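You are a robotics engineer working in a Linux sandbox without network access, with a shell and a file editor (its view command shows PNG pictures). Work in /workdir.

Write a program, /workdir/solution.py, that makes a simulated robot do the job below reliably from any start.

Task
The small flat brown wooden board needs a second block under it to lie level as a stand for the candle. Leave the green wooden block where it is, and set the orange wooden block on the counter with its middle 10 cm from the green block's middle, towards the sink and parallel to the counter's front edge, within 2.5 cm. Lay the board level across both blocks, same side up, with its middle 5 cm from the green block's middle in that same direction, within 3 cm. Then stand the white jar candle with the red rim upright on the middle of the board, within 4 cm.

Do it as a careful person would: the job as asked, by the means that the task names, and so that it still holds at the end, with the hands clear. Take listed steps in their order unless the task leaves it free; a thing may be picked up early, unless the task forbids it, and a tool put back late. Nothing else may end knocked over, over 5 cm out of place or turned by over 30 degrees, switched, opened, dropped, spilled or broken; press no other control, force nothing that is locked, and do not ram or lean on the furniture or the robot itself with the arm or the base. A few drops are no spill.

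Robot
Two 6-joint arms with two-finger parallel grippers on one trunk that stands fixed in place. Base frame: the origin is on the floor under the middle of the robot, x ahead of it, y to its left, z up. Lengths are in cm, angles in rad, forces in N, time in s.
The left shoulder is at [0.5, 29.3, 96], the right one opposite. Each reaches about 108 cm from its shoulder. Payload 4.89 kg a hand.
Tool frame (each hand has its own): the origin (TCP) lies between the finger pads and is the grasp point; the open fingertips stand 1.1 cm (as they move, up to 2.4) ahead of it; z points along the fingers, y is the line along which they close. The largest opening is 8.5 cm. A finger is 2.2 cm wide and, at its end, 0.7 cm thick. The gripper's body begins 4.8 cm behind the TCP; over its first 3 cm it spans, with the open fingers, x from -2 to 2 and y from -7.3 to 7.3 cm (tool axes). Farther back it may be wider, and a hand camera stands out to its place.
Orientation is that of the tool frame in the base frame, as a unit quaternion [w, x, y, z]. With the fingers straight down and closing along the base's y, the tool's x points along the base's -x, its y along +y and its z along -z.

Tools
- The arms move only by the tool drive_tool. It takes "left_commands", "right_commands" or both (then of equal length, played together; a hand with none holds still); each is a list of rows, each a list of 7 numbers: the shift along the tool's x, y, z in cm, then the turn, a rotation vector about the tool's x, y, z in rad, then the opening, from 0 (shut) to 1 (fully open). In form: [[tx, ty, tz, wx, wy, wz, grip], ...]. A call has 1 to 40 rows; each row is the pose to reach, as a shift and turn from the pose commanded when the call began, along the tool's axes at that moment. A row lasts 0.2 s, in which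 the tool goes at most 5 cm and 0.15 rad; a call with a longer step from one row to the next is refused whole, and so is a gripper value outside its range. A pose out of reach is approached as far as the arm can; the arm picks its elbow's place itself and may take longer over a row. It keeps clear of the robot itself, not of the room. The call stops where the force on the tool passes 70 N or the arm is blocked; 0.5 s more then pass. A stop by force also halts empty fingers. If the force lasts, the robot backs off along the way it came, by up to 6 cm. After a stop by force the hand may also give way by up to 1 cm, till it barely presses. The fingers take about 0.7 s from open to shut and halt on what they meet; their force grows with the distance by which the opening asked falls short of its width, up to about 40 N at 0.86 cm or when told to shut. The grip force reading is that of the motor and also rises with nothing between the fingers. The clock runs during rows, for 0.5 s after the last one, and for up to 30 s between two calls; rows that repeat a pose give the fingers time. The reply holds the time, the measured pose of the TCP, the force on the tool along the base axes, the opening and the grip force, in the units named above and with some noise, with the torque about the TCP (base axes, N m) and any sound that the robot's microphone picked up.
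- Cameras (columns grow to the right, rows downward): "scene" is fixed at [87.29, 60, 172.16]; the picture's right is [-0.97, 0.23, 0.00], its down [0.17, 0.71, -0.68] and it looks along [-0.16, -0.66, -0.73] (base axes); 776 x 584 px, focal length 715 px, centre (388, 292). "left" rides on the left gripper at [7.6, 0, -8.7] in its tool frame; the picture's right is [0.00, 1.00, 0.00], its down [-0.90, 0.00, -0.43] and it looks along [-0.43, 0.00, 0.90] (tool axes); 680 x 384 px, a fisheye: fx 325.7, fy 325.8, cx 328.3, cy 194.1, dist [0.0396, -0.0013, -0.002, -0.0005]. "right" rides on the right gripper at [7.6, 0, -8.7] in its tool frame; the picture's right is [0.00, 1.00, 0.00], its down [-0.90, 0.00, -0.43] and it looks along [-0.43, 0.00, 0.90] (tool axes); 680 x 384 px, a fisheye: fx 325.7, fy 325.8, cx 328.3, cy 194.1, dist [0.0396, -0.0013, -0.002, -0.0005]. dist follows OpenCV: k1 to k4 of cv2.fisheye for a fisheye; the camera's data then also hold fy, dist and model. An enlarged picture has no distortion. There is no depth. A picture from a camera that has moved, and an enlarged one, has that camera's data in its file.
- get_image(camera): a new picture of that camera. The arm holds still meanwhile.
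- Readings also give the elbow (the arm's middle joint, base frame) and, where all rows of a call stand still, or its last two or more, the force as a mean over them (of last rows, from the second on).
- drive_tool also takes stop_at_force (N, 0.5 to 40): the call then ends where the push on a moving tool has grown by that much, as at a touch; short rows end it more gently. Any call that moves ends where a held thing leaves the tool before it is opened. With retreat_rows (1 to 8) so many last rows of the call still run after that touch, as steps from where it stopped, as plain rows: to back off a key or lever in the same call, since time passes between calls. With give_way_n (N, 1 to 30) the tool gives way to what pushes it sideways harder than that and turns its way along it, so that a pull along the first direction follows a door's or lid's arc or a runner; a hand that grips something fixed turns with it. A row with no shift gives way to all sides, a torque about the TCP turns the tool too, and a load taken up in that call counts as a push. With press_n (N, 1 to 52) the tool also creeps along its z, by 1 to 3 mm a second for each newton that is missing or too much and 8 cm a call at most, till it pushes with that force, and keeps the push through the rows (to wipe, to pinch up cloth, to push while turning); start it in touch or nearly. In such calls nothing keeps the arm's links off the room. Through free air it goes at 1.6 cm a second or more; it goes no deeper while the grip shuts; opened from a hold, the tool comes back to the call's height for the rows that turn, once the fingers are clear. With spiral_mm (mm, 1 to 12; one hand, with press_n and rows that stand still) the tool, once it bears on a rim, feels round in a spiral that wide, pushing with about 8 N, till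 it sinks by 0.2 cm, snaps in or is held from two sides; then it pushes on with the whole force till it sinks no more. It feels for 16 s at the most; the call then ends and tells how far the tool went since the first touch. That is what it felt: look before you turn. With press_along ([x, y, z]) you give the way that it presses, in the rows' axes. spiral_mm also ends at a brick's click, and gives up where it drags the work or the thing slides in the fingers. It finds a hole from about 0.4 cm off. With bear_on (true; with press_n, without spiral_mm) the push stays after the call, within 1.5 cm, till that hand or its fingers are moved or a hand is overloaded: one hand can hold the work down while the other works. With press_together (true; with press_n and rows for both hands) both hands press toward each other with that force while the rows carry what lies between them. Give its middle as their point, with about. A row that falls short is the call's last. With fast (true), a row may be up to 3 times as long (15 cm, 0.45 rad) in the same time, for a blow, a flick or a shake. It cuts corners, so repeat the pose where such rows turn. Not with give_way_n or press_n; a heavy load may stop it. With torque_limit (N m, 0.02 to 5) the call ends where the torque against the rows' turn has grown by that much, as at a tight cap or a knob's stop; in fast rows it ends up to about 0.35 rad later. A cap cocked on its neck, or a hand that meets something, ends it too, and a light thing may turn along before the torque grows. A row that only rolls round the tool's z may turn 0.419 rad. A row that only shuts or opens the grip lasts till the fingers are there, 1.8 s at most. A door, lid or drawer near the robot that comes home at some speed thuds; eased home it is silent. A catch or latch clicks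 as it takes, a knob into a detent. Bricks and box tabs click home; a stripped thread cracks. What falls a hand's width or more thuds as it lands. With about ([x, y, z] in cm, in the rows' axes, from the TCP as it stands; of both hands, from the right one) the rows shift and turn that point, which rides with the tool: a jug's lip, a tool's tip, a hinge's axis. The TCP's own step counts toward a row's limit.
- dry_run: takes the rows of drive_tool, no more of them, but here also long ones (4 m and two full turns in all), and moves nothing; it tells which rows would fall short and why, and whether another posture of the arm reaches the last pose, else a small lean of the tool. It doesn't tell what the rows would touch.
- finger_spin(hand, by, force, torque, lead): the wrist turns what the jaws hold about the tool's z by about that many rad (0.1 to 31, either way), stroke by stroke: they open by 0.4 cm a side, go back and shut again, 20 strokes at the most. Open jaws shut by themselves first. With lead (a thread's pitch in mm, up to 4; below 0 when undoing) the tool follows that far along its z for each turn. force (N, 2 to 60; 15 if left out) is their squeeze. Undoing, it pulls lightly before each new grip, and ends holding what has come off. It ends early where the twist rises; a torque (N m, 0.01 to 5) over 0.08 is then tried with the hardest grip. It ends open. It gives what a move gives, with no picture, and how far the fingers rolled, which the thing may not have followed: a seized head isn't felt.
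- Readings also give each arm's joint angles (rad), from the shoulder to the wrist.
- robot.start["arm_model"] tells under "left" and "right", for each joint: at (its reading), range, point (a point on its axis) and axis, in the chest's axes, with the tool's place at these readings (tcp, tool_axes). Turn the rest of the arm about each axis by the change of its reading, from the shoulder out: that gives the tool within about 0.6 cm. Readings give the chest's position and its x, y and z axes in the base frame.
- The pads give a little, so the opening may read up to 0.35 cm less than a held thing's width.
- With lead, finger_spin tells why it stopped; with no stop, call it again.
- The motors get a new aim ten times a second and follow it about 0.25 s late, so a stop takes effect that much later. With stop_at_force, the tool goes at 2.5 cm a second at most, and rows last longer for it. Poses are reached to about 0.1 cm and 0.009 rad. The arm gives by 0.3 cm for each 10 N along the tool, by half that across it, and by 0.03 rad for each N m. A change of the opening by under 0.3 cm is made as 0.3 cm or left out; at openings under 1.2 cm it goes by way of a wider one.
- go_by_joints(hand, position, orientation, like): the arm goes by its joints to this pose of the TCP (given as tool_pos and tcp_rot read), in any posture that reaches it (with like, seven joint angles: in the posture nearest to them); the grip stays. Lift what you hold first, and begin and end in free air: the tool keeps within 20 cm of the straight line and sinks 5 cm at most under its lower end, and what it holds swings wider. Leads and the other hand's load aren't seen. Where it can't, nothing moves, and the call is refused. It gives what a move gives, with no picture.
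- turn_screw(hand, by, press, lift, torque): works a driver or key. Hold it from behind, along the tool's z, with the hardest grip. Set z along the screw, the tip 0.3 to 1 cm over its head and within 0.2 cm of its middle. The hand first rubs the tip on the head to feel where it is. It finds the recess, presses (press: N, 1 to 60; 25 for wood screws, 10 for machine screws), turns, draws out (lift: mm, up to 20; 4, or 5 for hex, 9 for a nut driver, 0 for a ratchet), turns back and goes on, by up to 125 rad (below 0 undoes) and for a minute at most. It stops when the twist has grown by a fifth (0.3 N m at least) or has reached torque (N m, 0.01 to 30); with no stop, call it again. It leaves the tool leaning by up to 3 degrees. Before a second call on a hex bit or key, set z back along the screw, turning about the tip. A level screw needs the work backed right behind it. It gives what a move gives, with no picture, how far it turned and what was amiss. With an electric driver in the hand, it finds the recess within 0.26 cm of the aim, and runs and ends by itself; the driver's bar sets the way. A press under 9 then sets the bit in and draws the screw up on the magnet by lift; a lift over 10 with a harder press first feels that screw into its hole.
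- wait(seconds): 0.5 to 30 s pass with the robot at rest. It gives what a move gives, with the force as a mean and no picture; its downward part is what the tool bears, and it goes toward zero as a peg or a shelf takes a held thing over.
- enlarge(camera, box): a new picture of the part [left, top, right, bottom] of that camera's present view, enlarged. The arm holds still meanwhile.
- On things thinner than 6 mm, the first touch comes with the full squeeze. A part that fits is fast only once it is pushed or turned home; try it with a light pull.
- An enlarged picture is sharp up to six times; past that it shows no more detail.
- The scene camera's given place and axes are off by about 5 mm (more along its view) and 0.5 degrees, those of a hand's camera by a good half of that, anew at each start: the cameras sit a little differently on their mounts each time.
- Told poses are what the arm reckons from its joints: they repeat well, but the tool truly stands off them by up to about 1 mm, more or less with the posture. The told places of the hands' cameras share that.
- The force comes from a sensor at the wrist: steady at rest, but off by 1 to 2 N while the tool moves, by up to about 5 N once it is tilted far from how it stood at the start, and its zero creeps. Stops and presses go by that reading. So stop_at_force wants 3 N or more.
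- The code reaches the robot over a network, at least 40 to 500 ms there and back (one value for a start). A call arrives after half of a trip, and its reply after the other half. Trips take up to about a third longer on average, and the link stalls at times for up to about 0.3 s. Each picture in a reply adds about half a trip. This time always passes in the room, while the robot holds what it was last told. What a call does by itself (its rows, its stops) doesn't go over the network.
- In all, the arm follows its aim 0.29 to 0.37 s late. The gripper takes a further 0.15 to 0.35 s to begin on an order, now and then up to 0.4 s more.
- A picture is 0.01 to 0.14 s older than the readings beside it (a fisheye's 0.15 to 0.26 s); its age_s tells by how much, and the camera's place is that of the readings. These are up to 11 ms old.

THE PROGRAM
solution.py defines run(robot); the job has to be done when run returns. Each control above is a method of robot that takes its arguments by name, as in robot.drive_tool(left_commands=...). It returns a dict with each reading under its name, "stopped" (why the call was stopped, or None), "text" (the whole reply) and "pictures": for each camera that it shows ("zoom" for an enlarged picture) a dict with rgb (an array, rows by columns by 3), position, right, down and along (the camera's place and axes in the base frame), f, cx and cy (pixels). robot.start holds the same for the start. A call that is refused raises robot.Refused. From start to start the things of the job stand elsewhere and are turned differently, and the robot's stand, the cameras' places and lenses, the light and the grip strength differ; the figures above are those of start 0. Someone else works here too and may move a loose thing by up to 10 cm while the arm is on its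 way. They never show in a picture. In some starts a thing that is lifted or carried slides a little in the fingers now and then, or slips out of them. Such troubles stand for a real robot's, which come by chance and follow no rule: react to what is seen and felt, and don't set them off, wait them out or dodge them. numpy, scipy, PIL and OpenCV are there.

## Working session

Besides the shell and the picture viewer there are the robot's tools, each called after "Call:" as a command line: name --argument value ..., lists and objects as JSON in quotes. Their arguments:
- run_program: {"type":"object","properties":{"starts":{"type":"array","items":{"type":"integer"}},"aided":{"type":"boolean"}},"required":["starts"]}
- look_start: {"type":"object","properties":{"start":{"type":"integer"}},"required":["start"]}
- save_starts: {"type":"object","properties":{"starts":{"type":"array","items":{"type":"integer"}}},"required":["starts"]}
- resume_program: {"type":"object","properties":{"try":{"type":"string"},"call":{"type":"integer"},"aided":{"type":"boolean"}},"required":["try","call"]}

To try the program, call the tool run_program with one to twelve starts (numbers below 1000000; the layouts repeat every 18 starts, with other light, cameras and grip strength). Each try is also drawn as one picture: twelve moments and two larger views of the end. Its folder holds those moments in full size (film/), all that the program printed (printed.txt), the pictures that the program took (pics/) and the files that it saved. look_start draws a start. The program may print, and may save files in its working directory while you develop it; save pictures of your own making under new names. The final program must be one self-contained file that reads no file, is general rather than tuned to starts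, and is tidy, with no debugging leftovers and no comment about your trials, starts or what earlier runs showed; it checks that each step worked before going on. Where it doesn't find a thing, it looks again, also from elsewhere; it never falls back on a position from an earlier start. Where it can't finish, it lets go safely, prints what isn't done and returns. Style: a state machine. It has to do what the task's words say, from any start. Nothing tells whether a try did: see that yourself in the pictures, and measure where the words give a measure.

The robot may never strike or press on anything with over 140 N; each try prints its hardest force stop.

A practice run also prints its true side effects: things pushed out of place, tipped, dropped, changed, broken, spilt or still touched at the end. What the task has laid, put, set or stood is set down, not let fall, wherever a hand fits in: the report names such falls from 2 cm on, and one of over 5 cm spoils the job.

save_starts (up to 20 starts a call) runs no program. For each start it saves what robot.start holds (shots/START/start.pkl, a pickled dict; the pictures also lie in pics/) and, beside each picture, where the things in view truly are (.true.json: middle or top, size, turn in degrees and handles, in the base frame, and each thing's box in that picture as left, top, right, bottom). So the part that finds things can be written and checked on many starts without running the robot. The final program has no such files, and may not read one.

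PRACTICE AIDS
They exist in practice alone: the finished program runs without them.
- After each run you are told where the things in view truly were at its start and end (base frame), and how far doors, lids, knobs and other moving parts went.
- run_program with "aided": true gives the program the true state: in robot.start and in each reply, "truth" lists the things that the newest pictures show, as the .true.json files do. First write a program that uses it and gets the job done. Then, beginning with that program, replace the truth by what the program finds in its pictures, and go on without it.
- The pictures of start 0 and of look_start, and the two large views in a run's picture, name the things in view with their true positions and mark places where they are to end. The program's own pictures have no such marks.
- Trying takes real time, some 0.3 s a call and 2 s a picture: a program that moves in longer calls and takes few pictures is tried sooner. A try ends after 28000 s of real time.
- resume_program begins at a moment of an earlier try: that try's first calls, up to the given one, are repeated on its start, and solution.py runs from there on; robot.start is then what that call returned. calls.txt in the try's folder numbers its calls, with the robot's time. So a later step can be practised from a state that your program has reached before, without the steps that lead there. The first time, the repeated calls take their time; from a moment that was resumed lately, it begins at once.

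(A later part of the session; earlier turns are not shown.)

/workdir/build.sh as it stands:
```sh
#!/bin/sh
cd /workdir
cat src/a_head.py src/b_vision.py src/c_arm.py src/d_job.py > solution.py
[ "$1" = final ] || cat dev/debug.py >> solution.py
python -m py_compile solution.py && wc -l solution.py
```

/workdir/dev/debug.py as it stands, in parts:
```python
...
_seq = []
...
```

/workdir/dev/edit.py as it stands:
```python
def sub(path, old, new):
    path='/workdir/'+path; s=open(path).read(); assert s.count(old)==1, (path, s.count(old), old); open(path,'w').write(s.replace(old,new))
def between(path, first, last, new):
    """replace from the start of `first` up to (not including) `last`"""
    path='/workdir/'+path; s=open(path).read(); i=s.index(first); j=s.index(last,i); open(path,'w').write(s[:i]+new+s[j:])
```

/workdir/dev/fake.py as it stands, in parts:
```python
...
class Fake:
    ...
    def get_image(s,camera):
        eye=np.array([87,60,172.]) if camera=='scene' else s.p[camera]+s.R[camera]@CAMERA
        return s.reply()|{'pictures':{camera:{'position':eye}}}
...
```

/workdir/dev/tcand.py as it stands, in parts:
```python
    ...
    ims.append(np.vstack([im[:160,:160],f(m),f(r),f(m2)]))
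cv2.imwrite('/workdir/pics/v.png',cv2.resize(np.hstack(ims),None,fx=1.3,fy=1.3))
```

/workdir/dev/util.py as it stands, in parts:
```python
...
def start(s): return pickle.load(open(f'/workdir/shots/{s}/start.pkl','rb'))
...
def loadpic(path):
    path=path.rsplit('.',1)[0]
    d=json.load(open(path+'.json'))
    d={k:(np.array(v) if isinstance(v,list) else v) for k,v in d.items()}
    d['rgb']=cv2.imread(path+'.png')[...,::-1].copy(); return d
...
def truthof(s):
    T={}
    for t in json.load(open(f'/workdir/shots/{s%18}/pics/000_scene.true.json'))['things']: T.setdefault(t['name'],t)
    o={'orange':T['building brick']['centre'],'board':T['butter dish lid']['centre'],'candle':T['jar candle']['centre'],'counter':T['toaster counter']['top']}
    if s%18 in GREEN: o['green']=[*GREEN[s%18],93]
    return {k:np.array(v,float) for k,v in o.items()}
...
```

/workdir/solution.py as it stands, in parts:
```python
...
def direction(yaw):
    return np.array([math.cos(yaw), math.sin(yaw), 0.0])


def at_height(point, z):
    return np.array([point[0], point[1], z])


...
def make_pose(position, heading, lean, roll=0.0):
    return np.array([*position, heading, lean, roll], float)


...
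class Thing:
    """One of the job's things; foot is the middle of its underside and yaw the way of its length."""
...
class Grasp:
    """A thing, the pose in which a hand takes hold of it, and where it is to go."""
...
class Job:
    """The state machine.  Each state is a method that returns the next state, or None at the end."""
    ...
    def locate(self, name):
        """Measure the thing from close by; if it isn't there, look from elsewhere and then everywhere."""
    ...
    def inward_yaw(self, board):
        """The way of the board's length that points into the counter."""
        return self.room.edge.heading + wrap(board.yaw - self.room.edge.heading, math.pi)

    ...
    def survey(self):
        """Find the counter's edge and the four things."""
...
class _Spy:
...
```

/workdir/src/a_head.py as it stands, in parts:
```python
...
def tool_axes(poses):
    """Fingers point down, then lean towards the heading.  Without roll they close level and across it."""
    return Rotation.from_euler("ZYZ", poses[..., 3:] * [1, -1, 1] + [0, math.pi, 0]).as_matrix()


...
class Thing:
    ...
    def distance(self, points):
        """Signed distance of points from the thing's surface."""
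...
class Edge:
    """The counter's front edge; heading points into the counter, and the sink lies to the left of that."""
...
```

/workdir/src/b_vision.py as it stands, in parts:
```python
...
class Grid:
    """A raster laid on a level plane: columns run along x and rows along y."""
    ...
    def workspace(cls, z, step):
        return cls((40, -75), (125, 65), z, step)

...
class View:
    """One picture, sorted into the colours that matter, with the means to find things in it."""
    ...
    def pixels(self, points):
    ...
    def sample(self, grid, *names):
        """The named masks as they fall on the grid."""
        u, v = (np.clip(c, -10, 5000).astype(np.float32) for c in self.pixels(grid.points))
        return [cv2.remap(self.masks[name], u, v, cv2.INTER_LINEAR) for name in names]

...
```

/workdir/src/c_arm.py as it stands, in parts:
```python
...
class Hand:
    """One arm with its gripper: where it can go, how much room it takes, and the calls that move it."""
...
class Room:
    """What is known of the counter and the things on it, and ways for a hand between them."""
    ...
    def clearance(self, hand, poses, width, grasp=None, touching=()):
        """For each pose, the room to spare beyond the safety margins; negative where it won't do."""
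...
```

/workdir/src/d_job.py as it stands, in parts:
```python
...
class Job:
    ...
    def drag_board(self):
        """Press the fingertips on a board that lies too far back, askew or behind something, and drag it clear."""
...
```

```bash
cd /workdir && cat dev/fake.py dev/debug.py dev/util.py dev/lg.sh dev/x_candle.py; ls runs | tail -20
```

```text
"""Kinematic stand-in for logic tests.  usage: fake.py first last [perturb]"""
import sys,os,time
os.chdir('/tmp'); sys.path.insert(0,'/workdir/dev')
from util import *
exec(''.join(open(f'/workdir/src/{n}.py').read() for n in ('a_head','b_vision','c_arm','d_job'))+open('/workdir/dev/debug.py').read())
class Fake:
    class Refused(Exception): pass
    def __init__(s,k,perturb):
        s.start=dict(start(k%18)); T=truthof(k); s.rng=np.random.default_rng(k); s.c=T['counter']
        s.edge=Edge(np.array([T['counter'][0]-21.5,0,91]),0.)
        s.T={n:Thing(n,at_height(T[n],91),0. if n in('board','candle') else math.pi/2) for n in SIZE}
        s.p={h:np.array(s.start[h+'_tool_pos']) for h in('left','right')}; s.R={h:np.diag([-1.,1,-1]) for h in s.p}; s.w={h:8.5 for h in s.p}
        s.held=None; s.t=0; s.minroom=9; s.pert=[n for n in('orange','board','candle') if perturb and s.rng.random()<0.6]; s.moved=[]
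    def reply(s,stopped=None):
        r={'stopped':stopped,'text':'','time_s':round(s.t,1)}
        for h in s.p:
            r|={h+'_tool_pos':s.p[h].round(2).tolist(),h+'_tcp_rot':np.roll(Rotation.from_matrix(s.R[h]).as_quat(),1),h+'_gripper_width':s.w[h],h+'_contact_force':0,h+'_moment':0,h+'_gripper_force':0}
        return r
    def get_image(s,camera):
        eye=np.array([87,60,172.]) if camera=='scene' else s.p[camera]+s.R[camera]@CAMERA
        return s.reply()|{'pictures':{camera:{'position':eye}}}
    def go_by_joints(s,hand,position,orientation,like):
        s.p[hand]=np.array(position); s.R[hand]=Rotation.from_quat(np.roll(orientation,-1)).as_matrix(); s.t+=5; return s.reply()
    def disturb(s,h):
        for n in list(s.pert):
            t=s.T[n]
            if norm(s.p[h]-t.foot-UP*SIZE[n][2])<12 and not s.held:
                s.pert.remove(n)
                for _ in range(100):
                    new=replace(t,foot=t.foot+direction(s.rng.uniform(0,6.3))*s.rng.uniform(5,10),yaw=t.yaw+s.rng.uniform(-.4,.4))
                    k=new.skin()-s.c
                    if all(o.distance(new.skin()).min()>0.7 and new.distance(o.skin()).min()>0.7 for m,o in s.T.items() if m!=n) and k[:,0].min()>-21 and k[:,1].max()<50 and not ((k[:,0]>13)&(k[:,1]<-3)).any() and k[:,1].min()>-37:
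                        s.T[n]=new; s.moved.append((n,(new.foot-s.c)[:2].round(0).tolist())); break
    def drive_tool(s,stop_at_force=None,press_n=None,press_along=None,**kw):
        (h,rows),=kw.items(); h=h.split('_')[0]; p0,R0=s.p[h].copy(),s.R[h].copy(); assert 1<=len(rows)<=40
        prev=np.zeros(6); s.t+=.5
        if press_n: s.attach(h,'board')
        for r in np.array(rows):
            assert norm(r[:3]-prev[:3])<=5 and (Rotation.from_rotvec(prev[3:]).inv()*Rotation.from_rotvec(r[3:6])).magnitude()<=.15 and 0<=r[6]<=1,r
            prev=r[:6]; s.t+=.2
            s.p[h]=p0+R0@r[:3]; s.R[h]=R0@Rotation.from_rotvec(r[3:6]).as_matrix(); w=r[6]*8.5
            if not stop_at_force: s.disturb(h)
            if s.held and s.held[0]==h:
                _,n,off,ax=s.held; a=s.R[h]@ax; s.T[n]=Thing(n,s.p[h]+s.R[h]@off,math.atan2(a[1],a[0]))
                if not press_n and w>s.w[h]+.3:
                    t=s.T[n]; base=91 if n=='orange' or gap(t.foot,s.T['green'].foot)>9 else BASES[n][1]
                    if abs(t.foot[2]-base)>1: print('DROP',n,t.foot)
                    s.T[n]=replace(t,foot=at_height(t.foot,base)); s.held=None; s.w[h]=w
                elif stop_at_force and n=='candle' and s.T[n].foot[2]<(96.4 if gap(s.T[n].foot,s.T['board'].foot)<6 else 91.1): return s.reply('force')
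            else:
                s.w[h]=w
                if w==0:
                    for n,wd in(('orange',4),('board',1.3),('candle',1.16)):
                        if abs(s.T[n].distance(s.p[h]))<2.1: s.attach(h,n); s.w[h]=wd; break
                elif stop_at_force==5 and abs(s.T['board'].distance(s.p[h])-2.2)<.2 and s.p[h][2]>94.3 and s.p[h][2]<94.6 and _seq[-1]=='drag_board': return s.reply('force')
                elif stop_at_force==12:
                    n=min(('board','orange'),key=lambda n:s.T[n].distance(p0)); t=s.T[n]
                    if r is not None and np.allclose(r,rows[-1]) and not getattr(s,'slid',0):
                        d=s.p[h]-p0; a=R0@[1,0,0]; a=at_height(a,0)/norm(a[:2]); a=a*np.sign(d@a); s.T[n]=replace(t,foot=at_height(t.foot+d-1.5*a,91)); s.slid=1
        s.slid=0
        if press_n: s.held=None; s.T['board'].foot[2]=91
        return s.reply()
    def attach(s,h,n): s.lean=(h[0],round(math.acos(min(1,-s.R[h][2,2])),2)); s.held=(h,n,(s.T[n].foot-s.p[h])@s.R[h],direction(s.T[n].yaw)@s.R[h])
class View:
    def __init__(s,p): s.eye=np.array(p['position'])
    def bears_out(s,t,e): return gap(t.foot,F.T[t.name].foot)<1.2
    def swing(s,*a): pass
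    def find_edge(s): return F.edge
    def find(s,name,base,edge,near=None):
        t=F.T[name]
        if abs(t.foot[2]-base)>1 or (near is not None and gap(near,t.foot)>15): return None
        return Thing(name,at_height(t.foot+F.rng.normal(0,.15,3),base),0. if name=='candle' else wrap(t.yaw+F.rng.normal(0,.01),math.pi))
for k in range(int(sys.argv[1]),int(sys.argv[2])+1):
    F=Fake(k,len(sys.argv)>3); t=time.time(); print(k,end=' '); run(F)
    g=F.T['green'].foot
    print('   ',*[f"{n} {(F.T[n].foot-g).round(1)}" for n in('orange','board','candle')],f'T {F.t:.0f} cpu {time.time()-t:.0f}',len(_seq),'push'*('push_block' in _seq),'lean',getattr(F,'lean',None),F.moved or ''); _seq.clear()


# ---- development logging
import time as _time, traceback as _tb
_log = open("log.txt", "w")
def _L(*a): print(*a, file=_log, flush=True)
def _r(v, n=1): return [round(float(x), n) for x in v]
class _Spy:
    def __init__(s, r): s._r = r; s.start = r.start; s.Refused = r.Refused; s.n = 0; s.t = 0; s.truth = None
    def __getattr__(s, name):
        def call(**kw):
            s.n += 1
            try: rep = getattr(s._r, name)(**kw)
            except s.Refused as e:
                _L(s.n, name, "REFUSED", e); raise
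            s.t = rep.get("time_s", s.t)
            if name == "get_image":
                T = rep.get("truth") or []
                if isinstance(T, dict): T = T.get("things", [])
                _L(s.n, "t", s.t, "image", kw["camera"], "eye", _r(rep["pictures"][kw["camera"]]["position"]),
                   *[f"\n      TRUE {t['name']} {t.get('centre')} yaw {t.get('yaw')} tilt {t.get('tilt')}" for t in T if t["name"] in ("building brick", "butter dish lid", "jar candle")])
            else:
                h = kw.get("hand") or ("left" if "left_commands" in kw else "right")
                o = {k: v for k, v in kw.items() if k in ("stop_at_force", "press_n")}
                _L(s.n, "t", s.t, name[:5], h, len(kw.get(h + "_commands", [])), o or "", "p", rep[h + "_tool_pos"], "F", rep[h + "_contact_force"], "M", rep[h + "_moment"],
                   "w", rep[h + "_gripper_width"], "gf", rep[h + "_gripper_force"], "STOP " + str(rep["stopped"]) if rep["stopped"] else "",
                   *[l for l in rep["text"].split("\n") if "sound" in l.lower() or "short" in l.lower()])
            return rep
        return call
def _wrap(cls, name, after):
    f = getattr(cls, name)
    def g(self, *a, **k):
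        t = _time.process_time()
        try: out = f(self, *a, **k)
        except Setback as e:
            _L("   SETBACK in", name, e); raise
        after(self, a, out, _time.process_time() - t); return out
    g.__name__ = name; setattr(cls, name, g)
def _show(t): return f"{t.name} {_r(t.foot, 2)} yaw {math.degrees(t.yaw):.0f} seen {t.seen:.2f}"
_wrap(Job, "look", lambda s, a, o, t: _L("   look", a[1:], "->", "; ".join(map(_show, o.values())), f"({t:.1f}s)"))
_wrap(Room, "route", lambda s, a, o, t: _L("   route", a[0].name, *[_r(p) for p in o], f"({t:.1f}s)"))
_wrap(Job, "has_moved", lambda s, a, o, t: _L("   has_moved", a[1].name, o))
_wrap(Job, "align_scene", lambda s, a, o, t: _L("   scene_error", s.scene_error))
_bhs = Job.board_has_slid
def _bhs2(self):
    f = View.find
    def g(v, *a):
        o = f(v, *a); _L("   in hand", o and _show(o), "expected", _r(a[3], 2), "error", _r(self.scene_error, 2)); return o
    View.find = g
    try: return _bhs(self)
    finally: View.find = f
Job.board_has_slid = _bhs2
_seq = []
for _n in "survey inspect_blocks take_block set_block push_block inspect_board draw_board drag_board take_board lay_board inspect_candle take_candle bring_candle stand_candle recover".split():
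    def _mk(n):
        f = getattr(Job, n)
        def g(self):
            _L("STATE", n, "|", "; ".join(map(_show, self.things.values())), "| edge", self.room.edge and (_r(self.room.edge.point, 2), round(self.room.edge.heading, 3))); _seq.append(n)
            return f(self)
        g.__name__ = n; setattr(Job, n, g)
    _mk(_n)
def run(robot):
    spy = _Spy(robot)
    try: Job(spy).run()
    except Exception:
        _L(_tb.format_exc()); raise
    finally: _L("END", spy.t, spy.n, " ".join(_seq))
import json,pickle,cv2,numpy as np
def start(s): return pickle.load(open(f'/workdir/shots/{s}/start.pkl','rb'))
def things(s):
    seen={}
    for c in ['scene','left','right']:
        for t in json.load(open(f'/workdir/shots/{s}/pics/000_{c}.true.json'))['things']: seen.setdefault(t['name'],t)
    return seen
def loadpic(path):
    path=path.rsplit('.',1)[0]
    d=json.load(open(path+'.json'))
    d={k:(np.array(v) if isinstance(v,list) else v) for k,v in d.items()}
    d['rgb']=cv2.imread(path+'.png')[...,::-1].copy(); return d
def tri(L):
    A=np.zeros((3,3));b=np.zeros(3)
    for o,d in L:
        M=np.eye(3)-np.outer(d,d);A+=M;b+=M@o
    p=np.linalg.solve(A,b); return p.round(1),[round(float(np.linalg.norm(np.cross(p-o,d))),1) for o,d in L]
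import glob,os
GREEN={0:(88.7,-13.3),1:(78.4,-8.1),2:(100.0,-10.3),3:(76.3,0.0),4:(88.6,-23.0),5:(83.2,-12.0),6:(88.1,8.3),7:(70.8,-3.0),9:(83.7,-6.6),12:(74.4,-14.9),15:(85.3,-1.0),16:(73.7,3.4),17:(90.0,-8.5)}
def truthof(s):
    T={}
    for t in json.load(open(f'/workdir/shots/{s%18}/pics/000_scene.true.json'))['things']: T.setdefault(t['name'],t)
    o={'orange':T['building brick']['centre'],'board':T['butter dish lid']['centre'],'candle':T['jar candle']['centre'],'counter':T['toaster counter']['top']}
    if s%18 in GREEN: o['green']=[*GREEN[s%18],93]
    return {k:np.array(v,float) for k,v in o.items()}
def dataset(kinds='sh'):
    if 's' in kinds:
        for s in range(58): yield f's{s}',start(s)['pictures']['scene'],truthof(s)
    if 'h' in kinds:
        for f in sorted(glob.glob('/workdir/runs/007_start*/views.pkl')):
            s=int(f.split('start')[1].split('/')[0])
            for i,(p,t) in enumerate(pickle.load(open(f,'rb'))): yield f'h{s}_{i}',p,truthof(s)
GREEN.update({8:(79.9,-5.5),10:(87.4,-9.9),11:(78.3,-18.2),13:(90.1,-9.5),14:(90.6,1.8)})
#!/bin/sh
# lg.sh folder [first_call [last_call]] : compact log; truth only when it changes
python3 - "$@" <<'P'
import sys,re
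a=sys.argv; lo=int(a[2]) if len(a)>2 else 0; hi=int(a[3]) if len(a)>3 else 9999
n=0; seen=set(); out=[]
for l in open(f'/workdir/runs/{a[1]}/log.txt'):
    l=l.rstrip(); m=re.match(r'(\d+) ',l)
    if m: n=int(m[1])
    if 'TRUE' in l:
        if l in seen: continue
        seen.add(l); l='      T'+l[10:]
    l=re.sub(r' \| green.*| M \[[^]]*\]|np.float64| gf [\d.]+| \(\d\.\ds\)|; the commanded.*| hand\)|drive ','',l)
    for x,y in (('building brick','brick'),('butter dish lid','board'),('jar candle','candle'),(', ',' '),("{'stop_at_force': ",'{'),('the force on the tool changed by as much as was asked','touch'),('STOP stopped in ','STOP '),('.0 ',' '),('.0]',']')): l=l.replace(x,y)
    if lo<=n<=hi: print(l[:230])
P

def run(robot):
    spy = _Spy(robot); job = Job(spy); job.survey()
    def truth(hand, name):
        rep = spy.get_image(camera="scene"); T = rep["truth"]
        if isinstance(T, dict): T = T["things"]
        t = min([t for t in T if t["name"] == name], key=lambda t: gap(np.array(t["centre"]), job.things["candle" if "candle" in name else "orange"].foot))
        return np.array(t["centre"]), t["tilt"], t["yaw"]
    hand = job.right; job.park(job.left)
    for k in range(8):
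        name = "candle" if k % 2 == 0 else "orange"; tn = "jar candle" if k % 2 == 0 else "building brick"
        for again in range(2):
            c, tilt, yaw = truth(hand, tn)
            if tilt > 5 and name == "candle": print("toppled"); return
            if again and gap(c, th.foot) < 0.5: break
            if again: print("moved", (c - th.foot)[:2].round(1))
            th = job.things[name] = Thing(name, at_height(c, 91), wrap(math.radians(yaw), math.pi))
            pose = make_pose(at_height(th.foot + [0.4, 5.0, 0], th.top - 2.3), 0, 0.5) if name == "candle" else make_pose(at_height(c, 93.6), th.yaw, 0)
            back = -tool_axes(pose)[:, 2]
            hand.grip(3.5 if name == "candle" else 7.2); job.travel(hand, shifted(pose, 7 * back))
        met = hand.feel(pose, 5)
        hand.grip(0.0); W = [hand.width]; p0 = hand.pose.copy()
        c1, t1, y1 = truth(hand, tn); S = []
        for way in ([0, 0, 1.5], [-2, 0, 1.5], [0, 0, 4.8], [-3, 0, 4.8], [0, 0, 4.8]):
            ok = hand.drive(shifted(p0, way), step=1.0); W.append(hand.width)
            c2, t2, y2 = truth(hand, tn); d = (c2 - c1 - (hand.pose - p0)[:3]).round(1)
            S.append("." if norm(d) < 0.3 else f"{d}t{t2}" + ("" if ok else "LOST"))
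            if hand.width < 0.15: break
        hand.feel(at_height(p0, p0[2] - 0.5).tolist() + p0[3:].tolist() if False else shifted(p0, -0.5 * UP), 5, step=0.3); dz = hand.pose[2] - p0[2]
        hand.grip(*np.linspace(hand.width + 0.8, 3.5 if name == "candle" else 7.2, 4)); hand.drive(shifted(hand.pose, 7 * back), step=1.5)
        print(name[0], W[0], W[-1], *S, f"down {dz:.1f}")
007_start5
007_start6
007_start9
008_start0
008_start7
009_start0
009_start2
009_start6
010_start0
010_start7
011_start0
011_start13
011_start17
011_start2
011_start5
011_start9
012_start0
012_start17
012_start2
012_start6
```

```bash
cd /workdir && python - <<'E'
import sys; sys.path.insert(0,'dev')
from edit import *
sub('dev/fake.py',"elif stop_at_force==5 and abs(s.T['board'].distance(s.p[h])-2.2)<.2 and s.p[h][2]>94.3 and s.p[h][2]<94.6 and _seq[-1]=='drag_board'","elif stop_at_force==5 and s.p[h][2]<94.5 and _seq[-1]=='drag_board'")
E
(python dev/fake.py 0 35 p > /tmp/f1.txt 2>&1 &) ; python dev/fake.py 36 71 p > /tmp/f2.txt 2>&1; sleep 20; cat /tmp/f1.txt /tmp/f2.txt | grep -v "^    orange" | grep -v "The job is done" | head -40; grep -c "The job is done" /tmp/f1.txt /tmp/f2.txt
```

```text
8 take_block: no way to take the orange block
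take_block: no way to take the orange block
take_block: no way to take the orange block
take_block: no way to take the orange block
Not done: set the orange block, lay the board, stand the candle.
19 take_block: no way to take the orange block
take_block: no way to take the orange block
take_block: no way to take the orange block
take_block: no way to take the orange block
Not done: set the orange block, lay the board, stand the candle.
60 take_block: no way to take the orange block
take_block: no way to take the orange block
take_block: no way to take the orange block
take_block: no way to take the orange block
Not done: set the orange block, lay the board, stand the candle.
/tmp/f1.txt:34
/tmp/f2.txt:35
```

```bash
cd /workdir && grep -A1 "Not done" /tmp/f1.txt /tmp/f2.txt | grep "orange \["; python - <<'E'
import sys; sys.path.insert(0,'dev')
from util import *
for k in range(18):
    T=truthof(k); c=T['counter']
    print(k,'counter',c[:2].round(0),*[f"{n} d{T[n][0]-c[0]+21.5:.0f} Y{T[n][1]-c[1]:.0f} (x{T[n][0]:.0f},y{T[n][1]:.0f})" for n in('green','orange','board','candle')])
E
```

```text
/tmp/f1.txt-    orange [20.4  3.3  0. ] board [ 1.4 24.4  0. ] candle [ -6.4 -20.5   0. ] T 44 cpu 6 14  lean None [('candle', [-13.0, -6.0]), ('orange', [14.0, 18.0])]
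/tmp/f1.txt-    orange [-6.4 -4.   0. ] board [-2.3 32.3  0. ] candle [  0.4 -28.2   0. ] T 33 cpu 6 14  lean None [('orange', [-14.0, 8.0])]
/tmp/f2.txt-    orange [ -5.7 -19.1   0. ] board [ 9.7 22.9  0. ] candle [  3. -21.   0.] T 43 cpu 7 14  lean None [('orange', [-4.0, -1.0])]
0 counter [ 91. -20.] green d19 Y7 (x89,y-13) orange d5 Y-6 (x74,y-26) board d21 Y34 (x91,y14) candle d20 Y-25 (x90,y-45)
1 counter [ 86. -20.] green d14 Y12 (x78,y-8) orange d4 Y15 (x68,y-5) board d12 Y44 (x76,y24) candle d14 Y-16 (x79,y-36)
2 counter [ 86. -20.] green d36 Y10 (x100,y-10) orange d15 Y-17 (x79,y-37) board d10 Y45 (x74,y25) candle d25 Y-3 (x90,y-23)
3 counter [ 86. -15.] green d12 Y15 (x76,y0) orange d16 Y4 (x80,y-11) board d31 Y34 (x95,y19) candle d20 Y-17 (x85,y-32)
4 counter [ 86. -20.] green d24 Y-3 (x89,y-23) orange d2 Y18 (x66,y-2) board d30 Y42 (x94,y22) candle d10 Y-19 (x75,y-39)
5 counter [ 86. -15.] green d19 Y3 (x83,y-12) orange d8 Y28 (x73,y12) board d16 Y45 (x81,y30) candle d10 Y-23 (x75,y-38)
6 counter [ 86. -10.] green d24 Y18 (x88,y8) orange d9 Y0 (x73,y-10) board d33 Y41 (x98,y31) candle d27 Y-3 (x91,y-13)
7 counter [ 81. -15.] green d11 Y12 (x71,y-3) orange d12 Y-9 (x71,y-24) board d24 Y35 (x83,y20) candle d10 Y-27 (x70,y-42)
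8 counter [ 86. -20.] green d15 Y14 (x80,y-6) orange d28 Y12 (x93,y-8) board d17 Y39 (x81,y19) candle d10 Y0 (x75,y-20)
9 counter [ 86. -10.] green d19 Y3 (x84,y-7) orange d6 Y17 (x71,y7) board d31 Y41 (x96,y31) candle d13 Y-14 (x77,y-24)
10 counter [ 81. -20.] green d28 Y10 (x87,y-10) orange d6 Y-14 (x66,y-34) board d20 Y46 (x79,y26) candle d23 Y-2 (x82,y-22)
11 counter [ 81. -15.] green d19 Y-3 (x78,y-18) orange d31 Y10 (x91,y-5) board d16 Y40 (x75,y25) candle d8 Y-27 (x67,y-42)
12 counter [ 81. -15.] green d15 Y0 (x74,y-15) orange d5 Y1 (x65,y-14) board d22 Y45 (x82,y30) candle d6 Y-18 (x65,y-33)
13 counter [ 86. -15.] green d26 Y6 (x90,y-10) orange d2 Y21 (x67,y6) board d28 Y26 (x92,y11) candle d9 Y-7 (x74,y-22)
14 counter [ 86. -20.] green d26 Y22 (x91,y2) orange d10 Y19 (x74,y-1) board d21 Y46 (x85,y26) candle d6 Y-9 (x70,y-29)
15 counter [ 86. -10.] green d21 Y9 (x85,y-1) orange d7 Y8 (x72,y-2) board d18 Y40 (x82,y30) candle d10 Y-5 (x74,y-15)
16 counter [ 81. -15.] green d14 Y18 (x74,y3) orange d25 Y10 (x85,y-5) board d21 Y39 (x81,y24) candle d13 Y-16 (x72,y-31)
17 counter [ 81. -20.] green d30 Y12 (x90,y-8) orange d11 Y2 (x70,y-18) board d12 Y44 (x72,y24) candle d7 Y-20 (x66,y-40)
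```

```bash
cd /workdir && cat > dev/x_drag.py <<'E'

def run(robot):
    spy = _Spy(robot); job = Job(spy); job.survey()
    def truth():
        rep = spy.get_image(camera="scene"); T = rep["truth"]
        if isinstance(T, dict): T = T["things"]
        t = [t for t in T if t["name"] == "butter dish lid"][0]
        return np.array(t["centre"]), t["yaw"]
    edge = job.room.edge
    for shift, yaw, forward, lean in (([-4, 0, 0], 0.0, 3, 0.45), ([0, 3, 0], 0.3, 0, 0.45), ([-3, -3, 0], 0.0, 6, 0.65)):
        board = job.locate("board"); c0, y0 = truth()
        h = job.inward_yaw(board)
        goal = Thing("board", board.foot + shift, yaw)
        spot = at_height(board.foot - forward * direction(h), board.top + 2.3)
        job.plan_drag = lambda b: Grasp(job.left, make_pose(spot, h, lean), board, goal)
        try: job.drag_board()
        except Setback as e: print(e)
        c1, y1 = truth(); print(shift, round(math.degrees(yaw)), "got", (c1 - c0).round(1), y0, y1)
E
./build.sh && cat dev/x_drag.py >> solution.py
```

```text
1312 solution.py
```

Call:
run_program --starts '[0,7]' --aided true

```text
start 0: the program ran to its end; ended at 89 s after 40 calls; force stops 0; side effects: none; picture: runs/013_start0/film.png
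truly, at the start (base frame, cm): building brick middle [74.5, -25.5, 93.0], turned -90.0 degrees; toaster counter top [91.0, -20.0, 91.0], turned -90.0 degrees; butter dish lid middle [90.9, 13.9, 91.6], turned 0.0 degrees; jar candle middle [89.7, -44.7, 97.2], turned -102.0 degrees
truly, at the end (base frame, cm): building brick middle [74.5, -25.5, 93.0], turned -90.0 degrees; toaster counter top [91.0, -20.0, 91.0], turned -90.0 degrees; butter dish lid middle [89.9, 14.3, 91.6], turned 8.0 degrees; jar candle middle [89.7, -44.7, 97.2], turned -102.0 degrees; building brick middle [88.7, -13.3, 93.0], turned -90.0 degrees; cutlery drawer middle [94.0, 7.4, 74.8], slid to 0.0 (shut 0.0, open 45.0); paper towel holder middle [123.5, 17.5, 107.2], turned -98.0 degrees; paper towel roll middle [123.5, 17.5, 106.1], turned -90.0 degrees; butter dish middle [122.5, -1.5, 94.1], turned -94.0 degrees
truly, parts that move: cutlery drawer slides from 0 (shut) to 450 (open) mm: 0 at the start, 0 to 0 on the way, 0 at the end; sink tap turns from 0 (shut) to 70 (open) degrees: 0 at the start, 0 to 0 on the way, 0 at the end
[-4, 0, 0] 0 got [0. 0. 0.] 0.0 0.0
[0, 3, 0] 17 got [0.2 1.6 0. ] 0.0 11.0
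[-3, -3, 0] 0 got [-1.2 -1.2  0. ] 11.0 8.0

start 7: the program ran to its end; ended at 82 s after 40 calls; force stops 0; side effects: none; picture: runs/013_start7/film.png
truly, at the start (base frame, cm): building brick middle [71.0, -24.1, 93.0], turned -90.0 degrees; toaster counter top [81.0, -15.0, 91.0], turned -90.0 degrees; butter dish lid middle [83.4, 20.1, 91.6], turned 0.0 degrees; jar candle middle [69.7, -41.6, 97.2], turned 161.0 degrees; building brick middle [70.8, -3.0, 93.0], turned -90.0 degrees
truly, at the end (base frame, cm): building brick middle [71.0, -24.1, 93.0], turned -90.0 degrees; toaster counter top [81.0, -15.0, 91.0], turned -90.0 degrees; butter dish lid middle [81.8, 18.8, 91.6], turned 1.0 degrees; jar candle middle [69.7, -41.6, 97.2], turned 161.0 degrees; building brick middle [70.8, -3.0, 93.0], turned -90.0 degrees; cutlery drawer middle [84.0, 12.4, 74.8], slid to 0.0 (shut 0.0, open 45.0); paper towel holder middle [113.5, 22.5, 107.2], turned -98.0 degrees; paper towel roll middle [113.5, 22.5, 106.1], turned -90.0 degrees; butter dish middle [112.5, 3.5, 94.1], turned -94.0 degrees; butter stick middle [112.5, 3.5, 93.0], turned -94.0 degrees
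truly, parts that move: cutlery drawer slides from 0 (shut) to 450 (open) mm: 0 at the start, 0 to 0 on the way, 0 at the end; sink tap turns from 0 (shut) to 70 (open) degrees: 0 at the start, 0 to 0 on the way, 0 at the end
[-4, 0, 0] 0 got [0. 0. 0.] 0.0 0.0
[0, 3, 0] 17 got [0.2 0.9 0. ] 0.0 4.0
[-3, -3, 0] 0 got [-1.8 -2.2  0. ] 4.0 1.0
```

```bash
cd /workdir && dev/lg.sh 013_start7 8 40 | grep -v "route\|look"
```

```text
8 t 14 right 9  p [39.91 -42 120.03] F [0.5 0.2 0.6] w 8.52
9 t 19 left 21  p [81.08 15.85 105.67] F [-0.4 1.4 0.6] w 8.52
10 t 19 image left eye [83.4 20.1 116.1]
11 t 19 image scene eye [73.4 67.1 166.4]
STATE drag_board
12 t 21.3 left 2  p [81.08 15.84 105.66] F [-0.5 1.2 0.6] w 4.72
13 t 27.1 left 25  p [77.78 19.97 100.46] F [0.2 0.8 0.5] w 4.72
14 t 27.1 image left eye [67.1 20.1 104.9]
   has_moved board False
15 t 31.5 left 19 {5} p [80.33 19.91 94.67] F [-0.3 -0.4 0.9] w 4.72 STOP row 18 (left: touch
16 t 33.4 left 6 {'press_n': 10} p [76.46 20 94.64] F [4.7 1.2 10.9] w 4.8
17 t 35.7 left 8  p [76.34 19.98 100.55] F [0.5 0.9 -0.4] w 4.72
18 t 35.7 image scene eye [73.4 67.1 166.4]
19 t 40.8 left 21  p [79.8 24.74 105.74] F [0.4 0.6 -0.5] w 4.72
20 t 42.6 left 2  p [79.8 24.75 105.74] F [-0.1 -0.1 0.2] w 8.52
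21 t 42.6 image left eye [79.8 20.1 116.3]
22 t 42.6 image scene eye [73.4 67.1 166.4]
STATE drag_board
23 t 45 left 2  p [79.8 24.75 105.74] F [-0.4 0.1 0.2] w 4.72
24 t 50 left 21  p [80.26 20.18 100.43] F [1 0.7 0.5] w 4.72
25 t 50 image left eye [69.5 20.2 104.8]
   has_moved board False
26 t 54.4 left 19 {5} p [82.73 20.29 94.66] F [0.8 0.5 1.9] w 4.72 STOP row 18 (left: touch
27 t 55.9 left 4 {'press_n': 10} p [82.72 22.99 94.58] F [0.4 -3.6 10.1] w 4.92
28 t 57 left 8  p [82.78 23.11 96.4] F [-0.7 0.1 -0.6] w 4.72 STOP row 3 (left: the held thing left the tool
29 t 57 image scene eye [73.4 67.1 166.4]
      T board [83.6 21 91.6] yaw 4 tilt 0
30 t 62.6 left 23  p [80.67 27.16 105.69] F [0.6 0 -0.6] w 4.72
31 t 64.4 left 2  p [80.66 27.15 105.7] F [0.4 0.4 -0.7] w 8.52
32 t 64.4 image left eye [83 23.1 116.2]
33 t 64.4 image scene eye [73.4 67.1 166.4]
STATE drag_board
34 t 67 left 2  p [80.66 27.15 105.7] F [0.7 0.1 -0.6] w 4.72
35 t 73 left 26  p [73.35 20.24 99.83] F [1 0.3 0] w 4.72
36 t 73 image left eye [62 19.5 102]
   has_moved board False
37 t 77.4 left 19 {5} p [76.85 20.42 94.61] F [0.6 0.8 1.3] w 4.72 STOP row 18 (left: touch
38 t 79.2 left 5 {'press_n': 10} p [73.87 17.97 94.5] F [3.4 3.6 9.4] w 4.8
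39 t 81.5 left 8  p [73.81 17.94 100.44] F [0.3 0.6 -0.9] w 4.72
40 t 81.5 image scene eye [73.4 67.1 166.4]
      T board [81.8 18.8 91.6] yaw 1 tilt 0
```

```bash
cd /workdir && ls runs | tr '\n' ' '; ls runs/012_start0; python3 - <<'E'
import glob,re
for f in sorted(glob.glob('runs/*/log.txt')):
    last={}; st=''; 
    for l in open(f):
        if l.startswith('STATE'): st=l.split()[1]
        m=re.match(r'\s+TRUE (butter dish lid|jar candle) \[(.*?)\] yaw (\S+)',l)
        if m:
            p=[float(x) for x in m[2].split(',')]; n=m[1]
            if n in last and st in('draw_board','take_candle','take_block','take_board','inspect_board','inspect_candle') and abs(p[0]-last[n][0])+abs(p[1]-last[n][1])>3 and abs(p[1]-last[n][1])>1.0 and p[2]==last[n][2]: print(f,st,n,last[n],'->',p)
            last[n]=p
E
grep -h moved runs/*/printed.txt
```

```text
002_start7 003_start7 004_start7 007_start0 007_start1 007_start12 007_start15 007_start16 007_start17 007_start2 007_start3 007_start4 007_start5 007_start6 007_start9 008_start0 008_start7 009_start0 009_start2 009_start6 010_start0 010_start7 011_start0 011_start13 011_start17 011_start2 011_start5 011_start9 012_start0 012_start17 012_start2 012_start6 013_start0 013_start7 calls.txt
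film
film.png
log.txt
pics
printed.txt
solution.py
runs/008_start0/log.txt inspect_board butter dish lid [90.9, 13.9, 91.6] -> [77.8, 12.5, 91.6]
runs/008_start7/log.txt inspect_board butter dish lid [83.4, 20.1, 91.6] -> [67.1, 18.5, 91.6]
runs/009_start2/log.txt inspect_board butter dish lid [98.7, -2.4, 95.6] -> [100.2, -5.8, 95.6]
runs/009_start2/log.txt inspect_candle butter dish lid [100.2, -5.8, 95.6] -> [99.9, 6.8, 95.6]
runs/009_start6/log.txt draw_board butter dish lid [97.8, 31.2, 91.6] -> [89.0, 34.0, 91.6]
moved [-3.7 -4.4]
```

```bash
cd /workdir && cat > /tmp/reach.py <<'E'
import sys; sys.path.insert(0,'/workdir/dev')
from util import *
exec(''.join(open(f'/workdir/src/{n}.py').read() for n in ('a_head','b_vision','c_arm','d_job')))
class R: start=start(0)
room=Room(); room.edge=Edge(np.array([69.5,0,91]),0.)
h=Hand(R,'left')
for lean in (0.35,0.5,0.62,0.72,0.85,1.0,1.15,1.25):
    out=[]
    for y in (-5,5,15,25,35):
        best_=0
        for heading in (-0.4,-0.2,0,.2):
            xs=np.arange(85,115,.25)
            P=np.array([make_pose([x,y,0],heading,lean) for x in xs]); A=tool_axes(P)[0]
            tip=A@[-1.1,0,2.3]
            P[:,:3]-=tip; P[:,2]+=91.4
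            ok=room.clearance(h,P,1.0)>-0.2
            if ok.any(): best_=max(best_,xs[ok].max())
        out.append(best_)
    print(lean,out,tip.round(1))
E
python /tmp/reach.py
```

```text
0.35 [0, 0, 0, 0, 0] [ 1.8  0.4 -1.8]
0.5 [0, 0, 0, 0, 0] [ 2.   0.4 -1.5]
0.62 [0, 0, 0, 0, 0] [ 2.2  0.4 -1.2]
0.72 [0, 0, 0, 0, 0] [ 2.3  0.5 -1. ]
0.85 [0, 0, 0, 0, 0] [ 2.4  0.5 -0.7]
1.0 [0, 0, 0, 0, 0] [ 2.5  0.5 -0.3]
1.15 [0, 0, 0, 0, 0] [2.5 0.5 0.1]
1.25 [0, 0, 0, 0, 0] [2.5 0.5 0.3]
```

```bash
cd /workdir && cat > /tmp/reach.py <<'E'
import sys; sys.path.insert(0,'/workdir/dev')
from util import *
exec(''.join(open(f'/workdir/src/{n}.py').read() for n in ('a_head','b_vision','c_arm','d_job')))
class R: start=start(0)
room=Room(); room.edge=Edge(np.array([69.5,0,91]),0.)
h=Hand(R,'left'); print(h.limits.round(2), h.upper_arm,h.forearm,h.link,h.length)
for flip in (0,1,-1):
  for lean in (0.35,0.5,0.62,0.72,0.85,1.0,1.15,1.25):
    out=[]
    for y in (-5,5,15,25,35):
        best_=0
        for heading in (-0.4,-0.2,0,.2):
            xs=np.arange(85,115,.25)
            P=np.array([make_pose([x,y,0],heading+flip*math.pi,-lean if flip else lean) for x in xs]); A=tool_axes(P)[0]
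            tip=A@[-1.1 if flip else 1.1,0,2.0]
            P[:,:3]-=tip; P[:,2]+=91.4
            ok=room.clearance(h,P,4.7)>-0.2
            if ok.any(): best_=max(best_,float(xs[ok].max()))
        out.append(best_)
    print(flip,lean,out,tip.round(1))
E
python /tmp/reach.py; dev/lg.sh 012_start0 | grep -i "board\|STATE" | tail -30 | cut -c1-150
```

```text
[[-2.97  2.97]
 [-1.66  1.95]
 [ 0.03  2.86]
 [-1.15  4.76]
 [-2.97  2.97]
 [-3.05  3.05]] 42.502894245839656 39.20059696250716 10.001392893413705 24.200014640823102
0 0.35 [91.75, 96.5, 100.0, 102.25, 103.5] [-0.3 -0.1 -2.3]
0 0.5 [95.75, 100.25, 103.5, 105.75, 107.0] [-0.  -0.  -2.3]
0 0.62 [98.5, 103.0, 106.25, 108.5, 109.5] [ 0.3  0.1 -2.3]
0 0.72 [100.5, 105.0, 108.0, 110.25, 111.25] [ 0.5  0.1 -2.2]
0 0.85 [102.75, 107.0, 110.0, 112.25, 113.25] [ 0.8  0.2 -2.1]
0 1.0 [0, 0, 0, 0, 0] [ 1.1  0.2 -2. ]
0 1.15 [0, 0, 0, 0, 0] [ 1.3  0.3 -1.8]
0 1.25 [0, 0, 0, 0, 0] [ 1.5  0.3 -1.7]
1 0.35 [0, 0, 99.75, 102.0, 103.5] [-0.3 -0.1 -2.3]
1 0.5 [0, 0, 103.5, 105.5, 107.0] [-0.  -0.  -2.3]
1 0.62 [0, 0, 106.25, 108.25, 109.5] [ 0.3  0.1 -2.3]
1 0.72 [0, 0, 108.0, 110.0, 111.25] [ 0.5  0.1 -2.2]
1 0.85 [0, 0, 110.0, 111.75, 113.25] [ 0.8  0.2 -2.1]
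1 1.0 [0, 0, 0, 113.25, 114.0] [ 1.1  0.2 -2. ]
1 1.15 [0, 0, 0, 0, 0] [ 1.3  0.3 -1.8]
1 1.25 [0, 0, 0, 0, 0] [ 1.5  0.3 -1.7]
-1 0.35 [90.5, 95.75, 99.0, 101.75, 0] [-0.3 -0.1 -2.3]
-1 0.5 [94.25, 99.25, 102.25, 105.0, 0] [-0.  -0.  -2.3]
-1 0.62 [96.75, 102.0, 104.5, 107.25, 0] [ 0.3  0.1 -2.3]
-1 0.72 [98.5, 103.75, 106.25, 109.0, 0] [ 0.5  0.1 -2.2]
-1 0.85 [100.25, 103.75, 108.0, 101.75, 0] [ 0.8  0.2 -2.1]
-1 1.0 [101.75, 105.0, 109.25, 0, 0] [ 1.1  0.2 -2. ]
-1 1.15 [0, 0, 0, 0, 0] [ 1.3  0.3 -1.8]
-1 1.25 [0, 0, 0, 0, 0] [ 1.5  0.3 -1.7]
STATE take_block
STATE set_block
STATE inspect_blocks
STATE inspect_board
   look ('board',) -> board [91.15 14.1 91] yaw 0 seen 1.00
STATE draw_board
   has_moved board False
STATE recover
STATE inspect_blocks
      T board [100.8 13.3 91.6] yaw 0 tilt 0
STATE inspect_board
   look ('board',) -> board [100.91 13.48 91] yaw 0 seen 1.00
   look ('board',) -> board [100.95 13.5 91] yaw 0 seen 1.00
STATE draw_board
STATE recover
STATE inspect_blocks
STATE inspect_board
   look ('board',) -> board [100.95 13.52 91] yaw 0 seen 1.00
STATE draw_board
STATE recover
STATE inspect_blocks
STATE inspect_board
   look ('board',) -> board [100.93 13.48 91] yaw 0 seen 1.00
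STATE draw_board
STATE recover
STATE inspect_blocks
STATE inspect_board
   look ('board',) -> board [100.95 13.5 91] yaw 0 seen 1.00
STATE draw_board
END 125.2 64 survey inspect_blocks take_block set_block inspect_blocks inspect_board draw_board recover inspect_blocks inspect_board draw_board recove
```

```bash
cd /workdir && ls runs/013_start0/pics | head; cat > /tmp/free.py <<'E'
import sys; sys.path.insert(0,'/workdir/dev')
from util import *
exec(''.join(open(f'/workdir/src/{n}.py').read() for n in ('a_head','b_vision','c_arm','d_job')))
rows=[]
for run in sys.argv[1:]:
    fs=sorted(glob.glob(f'/workdir/runs/{run}/pics/*.png'))
    fs=[f for f in fs if not os.path.basename(f).startswith('000')][:3]
    g=Grid.workspace(91,0.4); ims=[];U=0
    for f in fs:
        v=View(loadpic(f)); u,w=(np.clip(c,-10,5000).astype(np.float32) for c in v.pixels(g.points))
        ims.append(cv2.remap(v.picture['rgb'],u,w,cv2.INTER_LINEAR)[...,::-1]); U=np.maximum(U,v.sample(g,'counter')[0])
    ims.append(np.repeat((U*255).astype(np.uint8)[...,None],3,2))
    rows.append(np.hstack([np.flip(i.transpose(1,0,2),(0,1)) for i in ims]))
cv2.imwrite('/workdir/pics/v.png',np.vstack(rows))
E
python /tmp/free.py 013_start0 012_start6 012_start2 011_start13
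```

```text
000_left.json
000_left.png
000_right.json
000_right.png
000_scene.json
000_scene.png
001_scene.json
001_scene.png
005_left.json
005_left.png
```

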